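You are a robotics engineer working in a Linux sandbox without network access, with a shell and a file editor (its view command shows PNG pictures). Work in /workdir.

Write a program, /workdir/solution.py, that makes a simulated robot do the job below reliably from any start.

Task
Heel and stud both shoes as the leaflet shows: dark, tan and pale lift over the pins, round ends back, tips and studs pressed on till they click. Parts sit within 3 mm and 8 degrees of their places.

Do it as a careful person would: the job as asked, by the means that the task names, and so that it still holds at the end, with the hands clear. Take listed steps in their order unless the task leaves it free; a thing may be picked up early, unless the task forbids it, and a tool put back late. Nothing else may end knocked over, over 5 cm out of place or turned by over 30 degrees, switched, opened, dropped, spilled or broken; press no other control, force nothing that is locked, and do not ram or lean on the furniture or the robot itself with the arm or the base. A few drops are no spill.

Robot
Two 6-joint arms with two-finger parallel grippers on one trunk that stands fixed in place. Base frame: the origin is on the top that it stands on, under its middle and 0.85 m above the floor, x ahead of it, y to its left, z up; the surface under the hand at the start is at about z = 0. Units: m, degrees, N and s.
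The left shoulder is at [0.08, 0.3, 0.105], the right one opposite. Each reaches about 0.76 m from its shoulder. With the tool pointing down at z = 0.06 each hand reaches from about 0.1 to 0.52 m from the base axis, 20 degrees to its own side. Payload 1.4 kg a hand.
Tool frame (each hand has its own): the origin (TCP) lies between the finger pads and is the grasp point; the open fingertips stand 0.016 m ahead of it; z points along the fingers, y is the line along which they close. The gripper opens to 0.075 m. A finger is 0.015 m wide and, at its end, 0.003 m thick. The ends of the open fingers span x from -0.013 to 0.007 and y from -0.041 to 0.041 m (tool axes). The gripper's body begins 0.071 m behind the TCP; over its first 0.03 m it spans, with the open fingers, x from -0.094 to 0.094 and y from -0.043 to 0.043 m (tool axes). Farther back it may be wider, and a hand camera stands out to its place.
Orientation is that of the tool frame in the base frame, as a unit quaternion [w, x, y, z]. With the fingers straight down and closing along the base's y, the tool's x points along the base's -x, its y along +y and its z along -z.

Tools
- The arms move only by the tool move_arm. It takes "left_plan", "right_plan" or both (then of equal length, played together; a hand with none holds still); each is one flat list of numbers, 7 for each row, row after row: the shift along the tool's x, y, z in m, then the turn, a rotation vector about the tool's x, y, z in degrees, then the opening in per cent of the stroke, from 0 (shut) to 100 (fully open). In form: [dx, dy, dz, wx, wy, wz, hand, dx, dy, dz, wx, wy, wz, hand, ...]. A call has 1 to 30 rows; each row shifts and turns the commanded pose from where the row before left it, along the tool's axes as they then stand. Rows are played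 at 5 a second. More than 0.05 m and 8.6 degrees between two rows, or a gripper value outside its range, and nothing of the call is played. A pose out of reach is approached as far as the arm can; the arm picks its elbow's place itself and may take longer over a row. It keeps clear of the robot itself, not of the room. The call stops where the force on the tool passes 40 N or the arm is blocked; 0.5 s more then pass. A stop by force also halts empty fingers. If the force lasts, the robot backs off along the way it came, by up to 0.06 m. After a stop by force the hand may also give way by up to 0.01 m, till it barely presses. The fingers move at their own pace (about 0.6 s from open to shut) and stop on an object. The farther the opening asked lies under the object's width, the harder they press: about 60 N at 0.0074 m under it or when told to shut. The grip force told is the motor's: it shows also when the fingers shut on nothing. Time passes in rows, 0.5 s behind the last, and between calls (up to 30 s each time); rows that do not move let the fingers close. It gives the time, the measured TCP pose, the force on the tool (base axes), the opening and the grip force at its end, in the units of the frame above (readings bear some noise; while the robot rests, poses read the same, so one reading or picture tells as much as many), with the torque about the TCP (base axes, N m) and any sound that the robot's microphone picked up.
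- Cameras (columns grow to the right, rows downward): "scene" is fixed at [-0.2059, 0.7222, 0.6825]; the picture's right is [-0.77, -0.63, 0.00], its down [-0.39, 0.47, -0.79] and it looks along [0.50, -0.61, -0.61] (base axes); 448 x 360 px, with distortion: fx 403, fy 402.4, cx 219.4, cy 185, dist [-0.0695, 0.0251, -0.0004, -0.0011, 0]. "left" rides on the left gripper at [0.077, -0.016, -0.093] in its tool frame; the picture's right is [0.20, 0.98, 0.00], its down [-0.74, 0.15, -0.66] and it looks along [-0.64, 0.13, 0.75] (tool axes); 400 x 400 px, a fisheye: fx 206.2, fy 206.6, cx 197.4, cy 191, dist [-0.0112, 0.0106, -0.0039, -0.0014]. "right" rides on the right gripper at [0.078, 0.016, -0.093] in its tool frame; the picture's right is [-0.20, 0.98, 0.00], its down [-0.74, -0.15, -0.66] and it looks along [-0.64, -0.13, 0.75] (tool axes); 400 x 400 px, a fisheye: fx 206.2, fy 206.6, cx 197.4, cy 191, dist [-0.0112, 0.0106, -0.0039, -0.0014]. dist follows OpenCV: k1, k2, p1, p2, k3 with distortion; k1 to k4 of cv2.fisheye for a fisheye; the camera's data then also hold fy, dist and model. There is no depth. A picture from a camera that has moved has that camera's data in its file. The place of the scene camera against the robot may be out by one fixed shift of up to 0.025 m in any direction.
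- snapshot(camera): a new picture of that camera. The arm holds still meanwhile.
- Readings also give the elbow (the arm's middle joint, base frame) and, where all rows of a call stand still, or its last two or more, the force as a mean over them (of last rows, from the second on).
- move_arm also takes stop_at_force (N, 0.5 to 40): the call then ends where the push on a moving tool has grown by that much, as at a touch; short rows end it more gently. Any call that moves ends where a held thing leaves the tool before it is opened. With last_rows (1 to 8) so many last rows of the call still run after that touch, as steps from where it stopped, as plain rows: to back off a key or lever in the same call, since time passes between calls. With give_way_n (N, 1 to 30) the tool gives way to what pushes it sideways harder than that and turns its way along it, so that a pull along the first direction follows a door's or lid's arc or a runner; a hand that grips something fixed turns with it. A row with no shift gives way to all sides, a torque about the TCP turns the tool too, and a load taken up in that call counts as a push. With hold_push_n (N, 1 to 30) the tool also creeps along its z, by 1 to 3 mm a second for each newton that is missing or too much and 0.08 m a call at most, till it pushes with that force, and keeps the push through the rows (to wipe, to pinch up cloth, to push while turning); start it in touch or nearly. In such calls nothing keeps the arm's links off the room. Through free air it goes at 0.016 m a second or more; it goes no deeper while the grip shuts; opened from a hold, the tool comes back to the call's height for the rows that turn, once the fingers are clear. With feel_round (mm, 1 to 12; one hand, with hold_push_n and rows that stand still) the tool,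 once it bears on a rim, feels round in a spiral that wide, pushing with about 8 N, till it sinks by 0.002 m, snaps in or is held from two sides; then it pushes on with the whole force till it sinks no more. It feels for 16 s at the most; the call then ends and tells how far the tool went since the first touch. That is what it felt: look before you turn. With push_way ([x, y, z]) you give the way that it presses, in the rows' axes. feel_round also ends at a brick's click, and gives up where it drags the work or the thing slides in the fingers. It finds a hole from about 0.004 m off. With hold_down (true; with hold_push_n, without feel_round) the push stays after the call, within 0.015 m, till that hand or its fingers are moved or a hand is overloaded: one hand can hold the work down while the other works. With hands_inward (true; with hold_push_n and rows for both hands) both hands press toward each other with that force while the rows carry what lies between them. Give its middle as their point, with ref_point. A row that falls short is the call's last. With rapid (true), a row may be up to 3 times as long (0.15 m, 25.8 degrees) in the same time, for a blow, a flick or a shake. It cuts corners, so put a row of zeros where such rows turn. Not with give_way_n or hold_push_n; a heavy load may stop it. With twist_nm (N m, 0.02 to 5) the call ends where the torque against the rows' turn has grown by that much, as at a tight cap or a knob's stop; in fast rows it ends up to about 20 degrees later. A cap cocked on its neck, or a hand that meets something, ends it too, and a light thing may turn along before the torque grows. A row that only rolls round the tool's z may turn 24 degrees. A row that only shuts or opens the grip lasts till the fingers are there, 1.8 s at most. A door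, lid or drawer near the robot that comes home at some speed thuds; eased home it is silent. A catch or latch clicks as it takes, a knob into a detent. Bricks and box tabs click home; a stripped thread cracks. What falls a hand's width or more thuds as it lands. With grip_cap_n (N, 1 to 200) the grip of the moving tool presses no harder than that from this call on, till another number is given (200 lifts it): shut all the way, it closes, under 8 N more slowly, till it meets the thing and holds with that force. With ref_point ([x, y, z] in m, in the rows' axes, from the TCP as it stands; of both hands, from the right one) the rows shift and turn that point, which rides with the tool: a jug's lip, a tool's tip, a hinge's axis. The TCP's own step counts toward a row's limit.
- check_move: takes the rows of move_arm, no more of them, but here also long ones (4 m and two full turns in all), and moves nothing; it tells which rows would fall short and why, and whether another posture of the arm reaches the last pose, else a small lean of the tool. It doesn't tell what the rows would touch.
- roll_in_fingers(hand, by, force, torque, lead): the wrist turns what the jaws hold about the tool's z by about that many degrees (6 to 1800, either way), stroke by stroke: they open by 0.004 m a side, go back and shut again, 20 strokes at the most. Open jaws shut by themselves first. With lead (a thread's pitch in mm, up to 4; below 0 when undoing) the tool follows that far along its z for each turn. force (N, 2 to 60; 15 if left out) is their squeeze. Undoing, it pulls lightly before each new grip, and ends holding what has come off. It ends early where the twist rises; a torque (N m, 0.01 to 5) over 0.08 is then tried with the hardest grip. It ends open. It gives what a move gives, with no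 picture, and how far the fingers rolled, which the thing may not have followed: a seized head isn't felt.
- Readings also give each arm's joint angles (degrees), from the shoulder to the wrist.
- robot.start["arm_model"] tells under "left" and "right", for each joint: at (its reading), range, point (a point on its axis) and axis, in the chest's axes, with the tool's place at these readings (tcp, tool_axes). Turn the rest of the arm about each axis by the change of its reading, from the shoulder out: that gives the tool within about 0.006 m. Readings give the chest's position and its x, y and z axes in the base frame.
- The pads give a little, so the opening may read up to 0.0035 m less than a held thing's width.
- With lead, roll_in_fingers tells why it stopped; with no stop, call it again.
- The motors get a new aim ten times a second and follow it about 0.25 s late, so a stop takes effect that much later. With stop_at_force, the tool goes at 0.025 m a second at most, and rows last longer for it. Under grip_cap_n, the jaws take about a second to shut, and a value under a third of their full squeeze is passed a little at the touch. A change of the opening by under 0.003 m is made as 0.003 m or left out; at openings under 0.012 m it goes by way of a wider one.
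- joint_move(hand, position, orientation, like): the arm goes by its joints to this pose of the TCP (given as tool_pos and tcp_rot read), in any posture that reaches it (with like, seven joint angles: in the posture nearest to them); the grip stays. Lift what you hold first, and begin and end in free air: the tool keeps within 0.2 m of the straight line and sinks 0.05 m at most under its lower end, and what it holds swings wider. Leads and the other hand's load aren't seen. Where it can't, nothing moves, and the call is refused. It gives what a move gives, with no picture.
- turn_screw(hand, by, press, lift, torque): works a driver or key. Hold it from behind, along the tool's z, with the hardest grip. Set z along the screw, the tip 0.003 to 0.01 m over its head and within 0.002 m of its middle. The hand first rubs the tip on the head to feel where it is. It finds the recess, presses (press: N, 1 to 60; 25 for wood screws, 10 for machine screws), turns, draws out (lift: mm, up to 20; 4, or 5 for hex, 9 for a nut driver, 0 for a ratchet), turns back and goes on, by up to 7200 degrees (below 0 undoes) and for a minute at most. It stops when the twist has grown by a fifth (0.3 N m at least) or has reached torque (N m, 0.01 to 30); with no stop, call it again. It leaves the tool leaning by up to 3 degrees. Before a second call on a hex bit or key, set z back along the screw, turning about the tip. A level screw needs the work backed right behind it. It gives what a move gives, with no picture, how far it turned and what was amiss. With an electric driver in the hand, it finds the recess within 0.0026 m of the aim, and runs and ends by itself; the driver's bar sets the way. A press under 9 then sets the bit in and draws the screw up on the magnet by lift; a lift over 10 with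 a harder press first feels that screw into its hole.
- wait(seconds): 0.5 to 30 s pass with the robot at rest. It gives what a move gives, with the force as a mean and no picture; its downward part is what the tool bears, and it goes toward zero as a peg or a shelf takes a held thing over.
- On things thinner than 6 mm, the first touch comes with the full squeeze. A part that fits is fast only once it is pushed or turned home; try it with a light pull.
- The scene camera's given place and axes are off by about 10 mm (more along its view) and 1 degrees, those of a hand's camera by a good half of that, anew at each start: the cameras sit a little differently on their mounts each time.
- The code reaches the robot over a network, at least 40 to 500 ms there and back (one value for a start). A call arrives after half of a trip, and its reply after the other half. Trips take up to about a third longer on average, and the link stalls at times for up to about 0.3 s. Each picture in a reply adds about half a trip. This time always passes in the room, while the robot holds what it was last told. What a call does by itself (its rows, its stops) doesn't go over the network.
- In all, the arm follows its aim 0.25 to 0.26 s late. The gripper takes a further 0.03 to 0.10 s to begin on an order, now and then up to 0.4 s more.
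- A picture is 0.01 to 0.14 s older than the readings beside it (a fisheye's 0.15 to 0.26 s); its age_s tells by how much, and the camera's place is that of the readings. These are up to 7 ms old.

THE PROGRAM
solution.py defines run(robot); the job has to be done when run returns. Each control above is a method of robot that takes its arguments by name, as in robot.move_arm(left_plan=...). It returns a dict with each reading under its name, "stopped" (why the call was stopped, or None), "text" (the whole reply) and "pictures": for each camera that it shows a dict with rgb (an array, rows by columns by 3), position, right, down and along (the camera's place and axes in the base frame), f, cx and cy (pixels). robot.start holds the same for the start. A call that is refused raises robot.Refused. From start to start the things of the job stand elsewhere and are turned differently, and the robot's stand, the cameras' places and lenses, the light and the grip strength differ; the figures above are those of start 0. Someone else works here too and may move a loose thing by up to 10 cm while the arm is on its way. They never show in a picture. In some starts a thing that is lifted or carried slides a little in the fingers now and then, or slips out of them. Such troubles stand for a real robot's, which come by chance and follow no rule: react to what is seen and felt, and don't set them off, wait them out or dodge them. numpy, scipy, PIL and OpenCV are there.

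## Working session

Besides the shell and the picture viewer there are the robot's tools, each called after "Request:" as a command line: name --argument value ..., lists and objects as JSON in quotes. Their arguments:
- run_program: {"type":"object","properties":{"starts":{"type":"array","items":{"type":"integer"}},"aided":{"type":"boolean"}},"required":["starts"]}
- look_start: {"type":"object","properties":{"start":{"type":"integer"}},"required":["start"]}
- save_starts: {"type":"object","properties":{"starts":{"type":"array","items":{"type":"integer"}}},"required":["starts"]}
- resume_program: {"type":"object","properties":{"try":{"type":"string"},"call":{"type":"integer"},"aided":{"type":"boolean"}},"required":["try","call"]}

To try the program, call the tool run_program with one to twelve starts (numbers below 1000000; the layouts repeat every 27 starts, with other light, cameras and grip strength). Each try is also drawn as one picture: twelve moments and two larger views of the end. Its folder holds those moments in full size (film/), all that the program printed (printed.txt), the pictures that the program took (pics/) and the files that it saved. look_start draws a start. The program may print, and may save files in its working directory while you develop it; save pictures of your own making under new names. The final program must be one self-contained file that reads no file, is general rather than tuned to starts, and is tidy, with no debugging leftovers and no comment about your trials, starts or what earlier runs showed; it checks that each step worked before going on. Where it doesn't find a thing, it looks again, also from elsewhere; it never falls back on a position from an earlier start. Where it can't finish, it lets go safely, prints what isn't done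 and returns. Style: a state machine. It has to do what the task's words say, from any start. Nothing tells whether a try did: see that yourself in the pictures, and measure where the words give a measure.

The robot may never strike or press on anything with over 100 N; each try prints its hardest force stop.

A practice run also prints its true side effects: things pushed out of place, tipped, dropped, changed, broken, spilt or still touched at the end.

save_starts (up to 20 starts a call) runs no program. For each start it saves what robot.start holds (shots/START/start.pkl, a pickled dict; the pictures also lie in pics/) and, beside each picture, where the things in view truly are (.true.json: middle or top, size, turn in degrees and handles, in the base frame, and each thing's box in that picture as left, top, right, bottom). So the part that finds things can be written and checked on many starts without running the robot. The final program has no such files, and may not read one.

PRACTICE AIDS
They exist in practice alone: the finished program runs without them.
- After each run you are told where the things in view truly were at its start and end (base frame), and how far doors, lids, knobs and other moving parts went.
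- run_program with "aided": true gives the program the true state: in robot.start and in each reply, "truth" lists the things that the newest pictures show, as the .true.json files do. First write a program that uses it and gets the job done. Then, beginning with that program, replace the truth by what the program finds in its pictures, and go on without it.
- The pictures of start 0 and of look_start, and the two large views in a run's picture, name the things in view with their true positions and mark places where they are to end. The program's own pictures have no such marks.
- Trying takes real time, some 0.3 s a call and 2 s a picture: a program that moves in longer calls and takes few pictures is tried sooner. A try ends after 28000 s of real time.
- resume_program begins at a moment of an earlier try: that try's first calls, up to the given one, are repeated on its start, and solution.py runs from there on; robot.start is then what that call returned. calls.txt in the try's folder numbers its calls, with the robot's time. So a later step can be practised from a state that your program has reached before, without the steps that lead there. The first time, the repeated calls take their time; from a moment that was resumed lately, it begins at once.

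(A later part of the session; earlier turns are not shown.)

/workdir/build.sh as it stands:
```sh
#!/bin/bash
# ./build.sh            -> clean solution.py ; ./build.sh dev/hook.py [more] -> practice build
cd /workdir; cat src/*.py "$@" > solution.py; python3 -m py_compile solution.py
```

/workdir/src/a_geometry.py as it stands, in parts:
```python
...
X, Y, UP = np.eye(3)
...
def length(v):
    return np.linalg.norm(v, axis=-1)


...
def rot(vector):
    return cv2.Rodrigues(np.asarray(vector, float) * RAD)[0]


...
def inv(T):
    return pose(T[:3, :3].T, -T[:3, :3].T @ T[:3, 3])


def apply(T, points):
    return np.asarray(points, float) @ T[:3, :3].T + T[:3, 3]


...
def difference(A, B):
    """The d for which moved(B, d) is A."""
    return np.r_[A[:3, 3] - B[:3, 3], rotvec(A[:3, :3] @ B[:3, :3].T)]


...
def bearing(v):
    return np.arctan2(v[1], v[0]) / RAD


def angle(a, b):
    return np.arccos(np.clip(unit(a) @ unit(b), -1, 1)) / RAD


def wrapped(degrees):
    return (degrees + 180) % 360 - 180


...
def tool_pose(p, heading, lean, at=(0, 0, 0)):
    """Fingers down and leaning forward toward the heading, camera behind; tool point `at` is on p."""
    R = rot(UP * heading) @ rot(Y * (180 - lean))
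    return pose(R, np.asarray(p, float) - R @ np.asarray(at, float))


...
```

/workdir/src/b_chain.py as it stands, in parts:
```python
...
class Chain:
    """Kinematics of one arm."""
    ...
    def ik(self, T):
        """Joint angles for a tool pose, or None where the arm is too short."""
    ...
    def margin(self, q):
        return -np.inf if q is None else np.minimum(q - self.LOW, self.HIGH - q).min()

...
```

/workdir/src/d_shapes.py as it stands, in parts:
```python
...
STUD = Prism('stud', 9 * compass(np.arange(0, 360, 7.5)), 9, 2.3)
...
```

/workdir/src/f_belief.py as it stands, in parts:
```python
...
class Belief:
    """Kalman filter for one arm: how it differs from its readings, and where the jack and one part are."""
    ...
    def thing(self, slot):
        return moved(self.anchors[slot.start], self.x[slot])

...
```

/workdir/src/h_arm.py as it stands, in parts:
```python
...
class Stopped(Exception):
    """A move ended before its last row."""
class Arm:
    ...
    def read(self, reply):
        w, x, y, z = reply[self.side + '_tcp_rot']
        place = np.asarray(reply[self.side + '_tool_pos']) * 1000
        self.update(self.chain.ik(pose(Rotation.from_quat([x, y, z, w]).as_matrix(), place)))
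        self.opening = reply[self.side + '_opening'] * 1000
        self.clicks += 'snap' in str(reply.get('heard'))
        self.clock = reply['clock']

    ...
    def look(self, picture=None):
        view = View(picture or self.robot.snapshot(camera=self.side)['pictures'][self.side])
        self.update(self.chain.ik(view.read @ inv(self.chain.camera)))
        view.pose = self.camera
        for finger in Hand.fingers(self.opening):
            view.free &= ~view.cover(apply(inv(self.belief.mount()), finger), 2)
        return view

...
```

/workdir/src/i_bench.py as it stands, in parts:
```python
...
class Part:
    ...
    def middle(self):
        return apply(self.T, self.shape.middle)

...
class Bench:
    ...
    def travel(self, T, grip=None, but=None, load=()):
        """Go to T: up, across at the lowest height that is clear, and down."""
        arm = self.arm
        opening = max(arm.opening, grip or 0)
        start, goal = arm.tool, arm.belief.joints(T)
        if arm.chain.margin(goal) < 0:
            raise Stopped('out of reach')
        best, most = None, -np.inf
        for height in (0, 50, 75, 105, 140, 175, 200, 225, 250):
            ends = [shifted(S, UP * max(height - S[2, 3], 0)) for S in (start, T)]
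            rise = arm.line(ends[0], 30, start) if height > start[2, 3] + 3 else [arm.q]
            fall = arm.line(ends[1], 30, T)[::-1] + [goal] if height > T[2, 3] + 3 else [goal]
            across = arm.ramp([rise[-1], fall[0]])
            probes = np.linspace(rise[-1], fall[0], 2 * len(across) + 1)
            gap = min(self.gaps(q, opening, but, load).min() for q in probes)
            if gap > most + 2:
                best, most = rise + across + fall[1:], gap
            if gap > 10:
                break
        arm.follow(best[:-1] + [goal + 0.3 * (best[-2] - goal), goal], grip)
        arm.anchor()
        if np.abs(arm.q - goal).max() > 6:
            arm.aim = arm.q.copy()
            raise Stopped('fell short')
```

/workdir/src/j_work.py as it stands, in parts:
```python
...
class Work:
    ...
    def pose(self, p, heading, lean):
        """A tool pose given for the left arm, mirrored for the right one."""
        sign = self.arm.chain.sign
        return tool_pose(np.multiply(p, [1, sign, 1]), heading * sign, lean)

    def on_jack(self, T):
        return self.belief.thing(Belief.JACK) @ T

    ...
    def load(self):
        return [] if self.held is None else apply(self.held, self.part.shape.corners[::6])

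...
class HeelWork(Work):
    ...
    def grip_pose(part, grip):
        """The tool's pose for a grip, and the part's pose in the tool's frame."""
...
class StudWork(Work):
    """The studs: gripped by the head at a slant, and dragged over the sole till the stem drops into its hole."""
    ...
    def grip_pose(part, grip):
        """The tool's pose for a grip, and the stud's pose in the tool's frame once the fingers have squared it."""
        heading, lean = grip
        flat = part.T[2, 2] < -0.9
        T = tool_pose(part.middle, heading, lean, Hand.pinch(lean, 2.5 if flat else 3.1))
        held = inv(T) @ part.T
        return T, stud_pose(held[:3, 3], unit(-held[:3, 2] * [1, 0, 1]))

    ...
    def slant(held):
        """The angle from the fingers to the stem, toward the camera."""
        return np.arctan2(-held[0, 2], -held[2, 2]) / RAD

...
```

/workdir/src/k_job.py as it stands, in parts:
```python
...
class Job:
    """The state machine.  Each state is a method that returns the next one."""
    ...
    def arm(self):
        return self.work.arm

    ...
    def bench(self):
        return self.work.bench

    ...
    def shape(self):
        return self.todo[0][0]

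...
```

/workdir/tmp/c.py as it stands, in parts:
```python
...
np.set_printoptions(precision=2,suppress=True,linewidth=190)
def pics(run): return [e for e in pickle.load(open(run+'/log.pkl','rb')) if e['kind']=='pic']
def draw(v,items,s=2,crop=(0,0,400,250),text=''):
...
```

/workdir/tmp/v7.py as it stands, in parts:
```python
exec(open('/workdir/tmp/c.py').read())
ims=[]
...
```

```bash
cd /workdir && ls runs/018_start2/pics | head -5; df -h /workdir | tail -1; cat > dev/hook.py <<'E'


# ======== practice hook
import pickle, time, traceback
np.set_printoptions(precision=1, suppress=True, linewidth=220)
LOG, OUT = [], open('verbose.txt', 'w')
def note(*a): print(*a, file=OUT, flush=True)
def strip(r):
    if not isinstance(r, dict): return r
    r = dict(r)
    if r.get('pictures'): r['pictures'] = {k: dict(p, rgb=cv2.imencode('.png', np.asarray(p['rgb']))[1]) for k, p in r['pictures'].items()}
    return r
class Recorder:
    def __init__(s, robot): s.robot, s.start, s.Refused = robot, robot.start, robot.Refused; LOG.append(('start', {}, strip(robot.start))); s.truth = robot.start.get('truth') or []; s.clock = 0
    def __getattr__(s, name):
        def call(**kw):
            try: r = getattr(s.robot, name)(**kw)
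            except s.robot.Refused as ex: LOG.append((name, kw, str(ex))); note('   REFUSED', name, ex); raise
            LOG.append((name, kw, strip(r))); s.truth = r.get('truth') or s.truth; s.clock = r.get('clock', s.clock)
            if r.get('stopped'): note('   STOPPED', name, r['stopped'])
            if r.get('heard'): note('   HEARD', r['heard'], 'call', len(LOG) - 1)
            return r
        return call
def wrap(cls, name, after, before=None):
    f = getattr(cls, name)
    def g(s, *a, **k):
        pre = before(s, *a, **k) if before else None
        r = f(s, *a, **k); after(s, r, pre, *a, **k); return r
    g.__name__ = name; setattr(cls, name, g)
def hook(robot):
    TJ = [x for x in robot.truth if 'jack' in x['name']]
    J = pose(rot(UP * (TJ[0]['yaw'] + 90)), [TJ[0]['centre'][0] * 1000, TJ[0]['centre'][1] * 1000, 0]) if TJ else None
    def true(w, shape, T):
        if J is None: return ''
        G = w.belief.thing(Belief.JACK) @ inv(J); c = apply(T, shape.middle - 3.5 * UP * (shape is STUD))
        xs = [x for x in robot.truth if shape.name.split()[0] in x['name']]
        if not xs: return 'no truth'
        x = min(xs, key=lambda x: length(apply(G, np.array(x['centre']) * 1000) - c)); e = c - apply(G, np.array(x['centre']) * 1000)
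        return '| err %s tilt %.0f/%d' % (e, angle(T[:3, 2], UP), x['tilt']) + ('' if shape is STUD else ' dyaw %.0f' % wrapped(bearing(T[:3, 0]) - bearing(G[:3, 0]) - x['yaw'] - 90))
    F = []
    wrap(Sighting, '__init__', lambda s, r, p, *a, **k: F.append('%.2f/%d/h%d/s%.1f' % (s.share, s.count, s.holes, s.surprise)))
    wrap(Outline, '__init__', lambda s, r, p, *a, **k: F.append('o%d' % s.agreed))
    clear = lambda *a, **k: F.clear()
    wrap(Work, 'see_jack', lambda s, r, p, v: note('   jack', r, *F, '#%d' % (len(LOG) - 1), *([] if s.held is None else ['held at', (inv(s.on_jack(JOB.place)) @ s.arm.tool @ s.held)[:3, 3], true(s, s.part.shape, s.arm.tool @ s.held)])), clear)
    wrap(Work, 'find_jack', lambda s, r, p, v: note('   find_jack', r, *F, s.belief.thing(Belief.JACK)[:3, 3]), clear)
    wrap(Work, 'take_stock', lambda s, r, p, v: note('   stock #%d' % (len(LOG) - 1), *['%s(%.0f,%.0f|%.0f)x%d' % (q.shape.name[:2], *q.middle[:2], angle(q.T[:3, 2], UP) if q.shape is STUD else bearing(q.T[:3, 0]), q.seen) for q in s.bench.parts]))
    wrap(Work, 'plan', lambda s, r, p, part, thorough=True: thorough and note('   plan', part.shape.name, part.middle, ['%.0f:%.0f/%.0f' % (c, *g) for c, g in r[:3]]))
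    wrap(Work, 'ways_down', lambda s, r, p, part, held: s.held is not None and note('   ways', ['%.0f:%s t%.0f' % (c, T[:3, 3], angle(S[:3, 2], UP)) for c, T, S in r[:2]]))
    for W in (HeelWork, StudWork):
        wrap(W, 'locate', lambda s, r, p, part, v: note('   locate', r, *F, '#%d' % (len(LOG) - 1), part.middle, 'off', (s.arm.tool - s.grip_pose(part, JOB.grip)[0])[:3, 3], true(s, part.shape, part.T)), clear)
        wrap(W, 'measure', lambda s, r, p, v: note('   measure', r, *F, '#%d' % (len(LOG) - 1), 'open %.1f' % s.arm.opening, s.held[:3, 3], 'slant %.0f' % StudWork.slant(s.held)), clear)
        wrap(W, 'thread', lambda s, r, p, place, miss: note('   thread', r, miss, (inv(s.on_jack(place)) @ s.arm.tool @ s.held)[:3, 3], true(s, s.part.shape, s.arm.tool @ s.held)))
        wrap(W, 'in_place', lambda s, r, p, place, v: note('   in_place', r, *F, '#%d' % (len(LOG) - 1), true(s, s.part.shape, s.on_jack(place))), clear)
    wrap(Arm, 'wobble', lambda s, r, p, *a: note('   wobble', a[1:], (s.tool - p)[:3, 3]), lambda s, *a: s.tool)
    wrap(Arm, 'press', lambda s, r, p, *a: note('   press', a[1:], difference(s.tool, p), LOG[-2][2].get(s.side + '_force')), lambda s, *a: s.tool)
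    for name in 'calibrate survey search choose reach rethink forget close_in grasp route turn carry fit seat verify tap advance lose recover give_up'.split():
        wrap(Job, name, lambda *a: None, lambda s, name=name: note('%s t=%.0f call=%d todo=%d' % (name.upper(), robot.clock, len(LOG) - 1, len(s.todo))) or STATES.append(name))
STATES = []
def run(robot):
    global JOB
    robot = Recorder(robot); t = time.time(); hook(robot); JOB = Job(robot)
    try: SETUP(JOB) if 'SETUP' in globals() else None; JOB.run()
    except Exception: print(traceback.format_exc()[-900:]); note(traceback.format_exc())
    finally:
        pickle.dump(LOG, open('log.pkl', 'wb'))
        print('real %.0f robot %.0f cpu %.0f' % (time.time() - t, robot.clock, time.process_time()), {k: STATES.count(k) for k in 'search rethink forget grasp turn fit tap lose recover'.split() if k in STATES})
E
cat > tmp/replay.py <<'E'
# python3 tmp/replay.py RUN [call]  : replays a recorded run with the present src; in scripts: job=replay(run,call)
exec(open('/workdir/tmp/c.py').read())
import os
class End(BaseException): pass
def unstrip(r):
    r=dict(r)
    if r.get('pictures'): r['pictures']={k:dict(p,rgb=cv2.imdecode(p['rgb'],-1)) for k,p in r['pictures'].items()}
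    return r
class Replay:
    class Refused(Exception): pass
    def __init__(s,run,upto): s.log=pickle.load(open(run+'/log.pkl','rb')); s.start=unstrip(s.log[0][2]); s.n=0; s.upto=upto
    def __getattr__(s,name):
        def call(**kw):
            s.n+=1
            if s.n>min(s.upto,len(s.log)-1): raise End()
            if s.log[s.n][0]!=name: print('diverged at',s.n,name,s.log[s.n][0]); raise End()
            r=s.log[s.n][2]
            if isinstance(r,str): raise s.Refused(r)
            return unstrip(r)
        return call
def replay(run,upto=10**9):
    job=Job(Replay(run,upto))
    try: job.run()
    except End: pass
    return job
E
./build.sh dev/hook.py; python3 - <<'E'
exec(open('/workdir/tmp/c.py').read())
ch=Chain('left')
for p,h,l in Job.JACK_VIEWS+Job.TABLE_VIEWS+[Job.PARKING]:
    q=ch.ik(tool_pose(p,h,l)); print(p,h,l,None if q is None else q.round(),round(ch.margin(q)))
E
```

```text
000_left.json
000_left.png
000_right.json
000_right.png
000_scene.json
/dev/vda        252G  2.0G   80G   3% /
[250, 120, 215] -60 35 [ 39. -20. 104.  63.  78. -18.] 25
[215, 175, 190] -100 20 [ 35. -17. 103.  85.  72. -64.] 3
[205, 70, 215] -15 32 [ 66. -10.  95.  74. 114.  46.] 14
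[300, 150, 215] -70 35 [ 23. -11.  97.  69.  65. -41.] 19
[180, 120, 215] -50 30 [ 58. -26. 106.  70.  94.   7.] 18
[385, 295, 145] 0 0 [ 1. 22. 74. 84. 90.  1.] 4
[225, 215, 150] -28 0 [ 27.  -9. 107.  82.  90.  -1.] 6
[225, 370, 150] 20 0 [-22. -10. 108.  82.  90.  -2.] 6
[290, 300, 150] -50 0 [  7.  -2. 101.  81.  90. -43.] 7
[290, 300, 150] 50 0 [ -7.  -2. 101.  81.  90.  43.] 7
[400, 230, 165] -40 10 [ 13.  18.  73.  80.  85. -27.] 8
[330, 420, 150] 25 0 [-24.  15.  82.  83.  90.   1.] 5
[170, 470, 150] 57 0 [-57.  -5. 104.  81.  90.  -0.] 7
[300, 320, 150] 0 15 [ -5. -11. 108.  68.  89.  -5.] 20
```

```bash
cd /workdir && python3 - <<'E'
p='/workdir/src/k_job.py'; s=open(p).read()
a=s.index("    JACK_VIEWS"); b=s.index("    PARKING")
s=s[:a]+'''    JACK_VIEWS = [([250, 120, 215], -60, 35), ([215, 170, 188], -100, 27), ([205, 70, 212], -15, 34),
                  ([300, 150, 215], -70, 35), ([180, 120, 215], -50, 30)]
    TABLE_VIEWS = [([385, 290, 140], 0, 3), ([230, 215, 145], -26, 2), ([230, 370, 145], 18, 2),
                   ([290, 300, 145], -50, 3), ([290, 300, 145], 50, 3), ([400, 230, 165], -40, 10),
                   ([330, 420, 145], 25, 3), ([170, 470, 145], 57, 3)]
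'''+s[b:]
open(p,'w').write(s)
p='/workdir/src/i_bench.py'; s=open(p).read()
s=s.replace('''        if arm.chain.margin(goal) < 0:
            raise Stopped('out of reach')
''','''        if arm.chain.margin(goal) < -8:
            raise Stopped('out of reach')
        goal = np.clip(goal, Chain.LOW + 1.5, Chain.HIGH - 1.5)
''')
open(p,'w').write(s)
E
./build.sh dev/hook.py
```

```text
(no output)
```

Request:
run_program --starts '[0,24]' --aided true

```text
start 0: the program ran to its end; ended at 667 s after 385 calls; force stops 2, the hardest at 40 N; side effects: none; picture: runs/020_start0/film.png
truly, at the start (base frame, m): shoe jack middle [0.235, 0.058, 0.07], turned -90.0 degrees; dark heel lift middle [0.171, 0.415, 0.01], turned -176.0 degrees; tan heel lift middle [0.268, 0.351, 0.013], turned -106.0 degrees; pale heel lift middle [0.395, 0.363, 0.013], turned -90.0 degrees; dark heel lift middle [0.309, 0.268, 0.013], turned -90.0 degrees; tan heel lift middle [0.394, 0.268, 0.013], turned -90.0 degrees; pale heel lift middle [0.228, 0.268, 0.013], turned -90.0 degrees; rubber heel tip middle [0.274, 0.442, 0.013], turned 44.0 degrees; sole stud middle [0.249, -0.22, 0.016], turned -133.0 degrees; sole stud middle [0.148, -0.218, 0.008], turned 173.0 degrees; sole stud middle [0.371, -0.157, 0.008], turned -109.0 degrees; rubber heel tip middle [0.357, 0.458, 0.013], turned -90.0 degrees; sole stud middle [0.364, -0.321, 0.008], turned 48.0 degrees; sole stud middle [0.367, -0.244, 0.008], turned -81.0 degrees; sole stud middle [0.245, -0.403, 0.008], turned -95.0 degrees; sole stud middle [0.331, -0.163, 0.016], turned 159.0 degrees
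truly, at the end (base frame, m): shoe jack middle [0.235, 0.058, 0.07], turned -90.0 degrees; dark heel lift middle [0.146, 0.158, 0.11], turned -90.0 degrees; tan heel lift middle [0.268, 0.351, 0.013], turned -106.0 degrees; pale heel lift middle [0.395, 0.363, 0.013], turned -90.0 degrees; dark heel lift middle [0.317, 0.272, 0.013], turned -96.0 degrees; tan heel lift middle [0.394, 0.268, 0.013], turned -90.0 degrees; pale heel lift middle [0.228, 0.268, 0.013], turned -90.0 degrees; rubber heel tip middle [0.274, 0.442, 0.013], turned 44.0 degrees; sole stud middle [0.249, -0.22, 0.016], turned -133.0 degrees; sole stud middle [0.148, -0.218, 0.008], turned 173.0 degrees; sole stud middle [0.371, -0.157, 0.008], turned -109.0 degrees; rubber heel tip middle [0.357, 0.458, 0.013], turned -90.0 degrees; sole stud middle [0.364, -0.321, 0.008], turned 48.0 degrees; sole stud middle [0.367, -0.244, 0.008], turned -81.0 degrees; sole stud middle [0.245, -0.403, 0.008], turned -95.0 degrees; sole stud middle [0.331, -0.163, 0.016], turned 159.0 degrees
Not done: dark lift on the right shoe
Not done: tan lift on the left shoe
Not done: tan lift on the right shoe
Not done: pale lift on the left shoe
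Not done: pale lift on the right shoe
Not done: tip on the left shoe
Not done: tip on the right shoe
Not done: stud on the left shoe
Not done: stud on the left shoe
Not done: stud on the left shoe
Not done: stud on the left shoe
Not done: stud on the right shoe
Not done: stud on the right shoe
Not done: stud on the right shoe
Not done: stud on the right shoe
real 705 robot 666 cpu 58 {'search': 29, 'forget': 32, 'grasp': 2, 'turn': 1, 'fit': 4, 'recover': 2}

start 24: the program ran to its end; ended at 302 s after 180 calls; force stops 0; side effects: none; picture: runs/020_start24/film.png
truly, at the start (base frame, m): shoe jack middle [0.283, 0.045, 0.07], turned -88.0 degrees; dark heel lift middle [0.233, 0.364, 0.013], turned 167.0 degrees; tan heel lift middle [0.185, 0.239, 0.005], turned -162.0 degrees; pale heel lift middle [0.445, 0.363, 0.013], turned -90.0 degrees; dark heel lift middle [0.236, 0.463, 0.013], turned -47.0 degrees; tan heel lift middle [0.444, 0.268, 0.013], turned -90.0 degrees; pale heel lift middle [0.277, 0.268, 0.013], turned -90.0 degrees; rubber heel tip middle [0.394, 0.438, 0.013], turned 98.0 degrees; sole stud middle [0.317, -0.176, 0.015], turned -132.0 degrees; sole stud middle [0.245, -0.284, 0.016], turned -116.0 degrees; sole stud middle [0.391, -0.41, 0.008], turned 148.0 degrees; rubber heel tip middle [0.342, 0.368, 0.013], turned 72.0 degrees; sole stud middle [0.3, -0.303, 0.016], turned 39.0 degrees; sole stud middle [0.307, -0.362, 0.016], turned -6.0 degrees; sole stud middle [0.189, -0.159, 0.008], turned 79.0 degrees; sole stud middle [0.381, -0.146, 0.008], turned -1.0 degrees
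truly, at the end (base frame, m): shoe jack middle [0.283, 0.045, 0.07], turned -88.0 degrees; dark heel lift middle [0.233, 0.364, 0.013], turned 167.0 degrees; tan heel lift middle [0.185, 0.239, 0.005], turned -162.0 degrees; pale heel lift middle [0.445, 0.363, 0.013], turned -90.0 degrees; dark heel lift middle [0.171, 0.453, 0.005], turned 11.0 degrees; tan heel lift middle [0.444, 0.268, 0.013], turned -90.0 degrees; pale heel lift middle [0.278, 0.268, 0.013], turned -90.0 degrees; rubber heel tip middle [0.394, 0.438, 0.013], turned 98.0 degrees; sole stud middle [0.317, -0.176, 0.015], turned -132.0 degrees; sole stud middle [0.245, -0.284, 0.016], turned -116.0 degrees; sole stud middle [0.391, -0.41, 0.008], turned 148.0 degrees; rubber heel tip middle [0.342, 0.368, 0.013], turned 72.0 degrees; sole stud middle [0.3, -0.303, 0.016], turned 39.0 degrees; sole stud middle [0.307, -0.362, 0.016], turned -6.0 degrees; sole stud middle [0.189, -0.159, 0.008], turned 79.0 degrees; sole stud middle [0.381, -0.146, 0.008], turned -1.0 degrees
Not done: dark lift on the left shoe
Not done: dark lift on the right shoe
Not done: tan lift on the left shoe
Not done: tan lift on the right shoe
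Not done: pale lift on the left shoe
Not done: pale lift on the right shoe
Not done: tip on the left shoe
Not done: tip on the right shoe
Not done: stud on the left shoe
Not done: stud on the left shoe
Not done: stud on the left shoe
Not done: stud on the left shoe
Not done: stud on the right shoe
Not done: stud on the right shoe
Not done: stud on the right shoe
Not done: stud on the right shoe
real 286 robot 302 cpu 25 {'search': 24, 'forget': 16, 'grasp': 1, 'turn': 1}
```

```bash
cd /workdir && head -75 runs/020_start0/verbose.txt | cut -c1-210; grep -n -B6 -A2 STOPPED runs/020_start0/verbose.txt | cut -c1-200 | head -30
```

```text
CALIBRATE t=0 call=0 todo=16
   find_jack True 0.94/62/h4/s2.6 [230.   44.6  -0. ]
   jack True 0.80/70/h4/s2.5 #7
   jack True 0.85/58/h8/s1.2 #10
SURVEY t=15 call=10 todo=16
   stock #13 da(163,411|-86)x1 ta(261,346|-18)x1 pa(221,260|1)x1 da(303,262|-0)x1 ta(391,260|1)x1 ti(268,439|134)x1
   stock #16 da(163,411|-86)x1 ta(261,345|-18)x2 pa(220,262|-1)x2 da(302,260|-1)x2 ta(391,260|1)x2 ti(268,439|134)x2 pa(388,354|-2)x1
   stock #19 da(163,411|-86)x1 ta(261,345|-18)x2 pa(220,262|-1)x2 da(300,265|-1)x3 ta(386,264|-1)x3 ti(268,439|134)x2 pa(389,362|-1)x2 ti(350,458|-1)x1
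CHOOSE t=29 call=19 todo=16
REACH t=29 call=19 todo=16
   plan dark lift [300.4 265.   11.4] ['61:0/10', '70:-90/20']
   stock #23 da(163,411|-86)x1 ta(260,350|-17)x3 pa(220,262|-1)x2 da(300,265|-1)x2 ta(388,264|-2)x3 ti(268,443|134)x3 pa(389,362|-1)x2 ti(350,458|-1)x2
   locate False 0.98/58/h1/s1.1 #23 [300.4 265.   12.5] off [ 0.6  0.  53.8] | err [-2.6  2.4 -0.4] tilt 2/0 dyaw -1
FORGET t=33 call=23 todo=16
CHOOSE t=33 call=23 todo=16
REACH t=33 call=23 todo=16
   plan dark lift [162.7 411.    9.6] ['39:180/20', '42:180/10']
   stock #27 da(165,412|-86)x2 ta(263,348|-18)x3 pa(220,262|-1)x2 ta(388,264|-2)x3 ti(271,441|133)x3 pa(389,362|-1)x2 ti(350,458|-1)x2
   locate True 0.98/58/h2/s0.0 #27 [164.6 411.8  10. ] off [-1.1 -1.2 54.1] | err [-2.3  0.5  0.1] tilt 11/11 dyaw 0
CLOSE_IN t=39 call=27 todo=16
   locate False 0.97/57/h2/s1.0 #29 [164.4 411.4  10. ] off [ 1.2  1.5 18. ] | err [-2.  -0.6 -0. ] tilt 11/11 dyaw 0
FORGET t=42 call=29 todo=16
CHOOSE t=42 call=29 todo=16
SEARCH t=42 call=29 todo=16
   stock #32 ta(263,348|-18)x3 pa(221,265|-2)x3 ta(388,264|-2)x3 ti(271,441|133)x3 pa(389,362|-1)x3 ti(350,458|-1)x2 da(302,264|-0)x1
CHOOSE t=50 call=32 todo=16
REACH t=50 call=32 todo=16
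   plan dark lift [302.1 264.    9. ] ['74:0/10', '89:-90/20']
   stock #36 ta(260,350|-17)x3 pa(221,265|-2)x3 ta(388,264|-1)x3 ti(267,443|134)x3 pa(389,362|-1)x3 ti(350,458|-1)x3
   locate False 0.98/58/h1/s0.8 #36 [301.5 264.7  11.5] off [ 2.1 -0.8 52.5] | err [-1.8  2.  -1.5] tilt 2/0 dyaw -0
FORGET t=56 call=36 todo=16
CHOOSE t=56 call=36 todo=16
SEARCH t=56 call=36 todo=16
   stock #39 ta(260,350|-17)x3 pa(223,266|-3)x3 ta(388,264|-1)x3 ti(267,443|134)x3 pa(389,362|-1)x3 ti(350,458|-1)x3 da(303,264|-0)x1
CHOOSE t=61 call=39 todo=16
REACH t=61 call=39 todo=16
   plan dark lift [303.4 264.4   9.7] ['64:0/10', '83:-90/20']
   stock #43 ta(260,349|-17)x3 pa(223,266|-3)x3 ta(388,264|-2)x3 ti(267,443|134)x3 pa(389,362|-1)x3 ti(350,458|-1)x3 da(301,265|-1)x2
   locate True 0.95/56/h0/s0.1 #43 [301.1 265.1  11.9] off [ 1.9  2.4 51.4] | err [-2.2  2.4 -1.1] tilt 2/0 dyaw -0
CLOSE_IN t=67 call=43 todo=16
   locate True 0.97/57/h1/s1.3 #45 [301.1 264.8  12.2] off [ 0.4  0.6 17.3] | err [-2.2  1.9 -0.8] tilt 2/0 dyaw -0
   locate True 0.95/56/h1/s0.9 #47 [301.  264.8  12.3] off [ 0.6 -0.1  2.4] | err [-2.3  1.8 -0.6] tilt 2/0 dyaw -0
   locate True 0.93/55/h1/s0.4 #49 [300.9 264.8  12.4] off [ 0.7 -0.2  2.3] | err [-2.4  1.8 -0.5] tilt 2/0 dyaw -0
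   locate True 0.95/56/h1/s0.3 #51 [300.9 264.8  12.5] off [ 0.8 -0.1  2.2] | err [-2.4  1.8 -0.5] tilt 1/0 dyaw -0
GRASP t=76 call=51 todo=16
ROUTE t=80 call=53 todo=16
   measure True 0.90/38/h1/s2.9 #54 open 57.6 [ 6.7  1.1 14.7] slant 11
TURN t=80 call=54 todo=16
   ways ['3:[316.1 268.1  28.7] t0', '74:[316.4 269.8  28.7] t0']
   measure True 0.95/40/h1/s0.3 #58 open 57.6 [ 6.7  1.2 14.7] slant 11
   locate False 0.95/56/h1/s0.6 #62 [309.6 268.9  12.7] off [ 1.6 -0.5 32. ] | err [-1.6  1.7 -0.3] tilt 2/0 dyaw -1
CHOOSE t=89 call=62 todo=16
REACH t=89 call=62 todo=16
   plan dark lift [309.6 268.9  12.7] ['5:-90/20']
   stock #66 ta(261,347|-17)x3 pa(213,259|2)x3 ta(389,263|-1)x3 ti(267,443|134)x3 pa(389,362|-1)x3 ti(350,458|-1)x3 da(310,268|-7)x3
   locate True 0.97/57/h0/s0.1 #66 [310.4 267.7  11.7] off [-0.6  1.9 54.7] | err [-0.7  0.6 -1.3] tilt 1/0 dyaw -0
CLOSE_IN t=95 call=66 todo=16
   locate False 0.98/56/h0/s1.2 #68 [310.5 267.7  12.4] off [-0.2  0.7 16. ] | err [-0.3  0.7 -0.6] tilt 1/0 dyaw -0
FORGET t=98 call=68 todo=16
CHOOSE t=98 call=68 todo=16
SEARCH t=98 call=68 todo=16
   stock #71 ta(261,347|-17)x3 pa(221,266|-3)x3 ta(389,263|-1)x3 ti(267,443|134)x3 pa(389,362|-1)x3 ti(350,458|-1)x3 da(310,268|-7)x1
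CHOOSE t=104 call=71 todo=16
REACH t=104 call=71 todo=16
   plan dark lift [310.2 268.2   9.6] ['5:-90/20']
   stock #75 ta(261,347|-16)x3 pa(212,259|3)x3 ta(389,262|-1)x3 ti(267,443|134)x3 pa(389,362|-1)x3 ti(350,458|-1)x3 da(310,267|-7)x2
   locate True 0.97/57/h0/s0.1 #75 [310.3 267.4  11.8] off [ 0.   1.4 51. ] | err [-0.5  0.4 -1.1] tilt 1/0 dyaw -0
CLOSE_IN t=112 call=75 todo=16
   locate False 0.98/56/h0/s0.7 #77 [310.4 267.3  12.2] off [-0.2  0.8 17. ] | err [-0.4  0.3 -0.8] tilt 1/0 dyaw -0
FORGET t=114 call=77 todo=16
CHOOSE t=114 call=77 todo=16
SEARCH t=114 call=77 todo=16
   stock #80 ta(261,347|-16)x3 pa(222,266|0)x3 ta(389,262|-1)x3 ti(267,443|134)x3 pa(389,362|-1)x3 ti(350,458|-1)x3 da(311,269|-7)x1
CHOOSE t=121 call=80 todo=16
REACH t=121 call=80 todo=16
144-   locate True 0.97/57/h0/s0.1 #138 [310.3 266.4  11.3] off [-0.5  4.2 52.6] | err [-0.2 -0.3 -1.7] tilt 0/0 dyaw -0
145-CLOSE_IN t=228 call=138 todo=16
146-   locate False 1.00/55/h0/s1.0 #140 [310.4 266.6  11.8] off [-0.3 -0.5 16.8] | err [-0.  -0.1 -1.1] tilt 0/0 dyaw -0
147-FORGET t=230 call=140 todo=16
148-CHOOSE t=230 call=140 todo=16
149-SEARCH t=230 call=140 todo=16
150:   STOPPED move_arm stopped in row 22 (left hand): the force on the tool passed its limit at 40 N (the readings are from after the stop); the commanded pose is now the measured one
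151-RECOVER t=236 call=141 todo=16
152-SURVEY t=239 call=143 todo=16
--
334-   locate True 0.97/57/h0/s0.1 #309 [310.2 266.3  11. ] off [-0.4  4.7 53. ] | err [ 0.6 -1.7 -1.9] tilt 0/0 dyaw -0
335-CLOSE_IN t=527 call=309 todo=15
336-   locate False 0.98/56/h0/s1.0 #311 [310.5 266.5  11.6] off [-1.7  1.1 17.1] | err [ 0.9 -1.5 -1.3] tilt 0/0 dyaw -0
337-FORGET t=529 call=311 todo=15
338-CHOOSE t=529 call=311 todo=15
339-SEARCH t=529 call=311 todo=15
340:   STOPPED move_arm stopped in row 22 (left hand): the force on the tool passed its limit at 40 N (the readings are from after the stop); the commanded pose is now the measured one
341-RECOVER t=535 call=312 todo=15
342-SURVEY t=538 call=314 todo=15
```

```bash
cd /workdir && ls src dev tmp runs | head -100 && wc src/*
```

```text
dev:
body.py
c1.py
c2.py
cam.py
e1.py
e2.py
e3.py
e4.py
expl.py
hook.py
k0.py
kin.py
rec.py
t1.py
t2.py
t3.py
t4.py
t5.py
t6.py
t7.py
t_arm.py
t_lib.py

runs:
002_start1
004_start0
005_start0
006_start0
006_start13
007_start13
008_start13
009_start0
010_start0
011_start0
012_start0
013_start0
014_start0
015_start0
016_start0
017_start0
018_start2
018_start24
018_start4
018_start6
019_start0
020_start0
020_start24

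src:
a_geometry.py
b_chain.py
c_view.py
d_shapes.py
e_align.py
f_belief.py
g_find.py
h_arm.py
i_bench.py
j_work.py
k_job.py

tmp:
a.png
b.png
ba.pkl
ba2.py
ba3.py
ba4.py
ba_0.pkl
ba_13.pkl
c.py
common.py
dry.py
fing.py
k0.py
log.pkl
o13
ortho.py
pnp_0.pkl
pnp_13.pkl
replay.py
sc.py
sc2.py
scF.npy
seam.py
stiff.py
t.py
t2.py
t4.py
t_ekf.py
t_find.py
t_map.py
v1.py
v2.py
v3.py
v4.py
v5.py
v6.py
v7.py
   98   357  2576 src/a_geometry.py
   99   744  4989 src/b_chain.py
  144   773  6466 src/c_view.py
  158  1059  8001 src/d_shapes.py
  105   779  6043 src/e_align.py
   98   559  4524 src/f_belief.py
  205  1391 10620 src/g_find.py
  165   872  7529 src/h_arm.py
  185  1206 10018 src/i_bench.py
  414  2292 19085 src/j_work.py
  322  1308 12618 src/k_job.py
 1993 11340 92469 total
```

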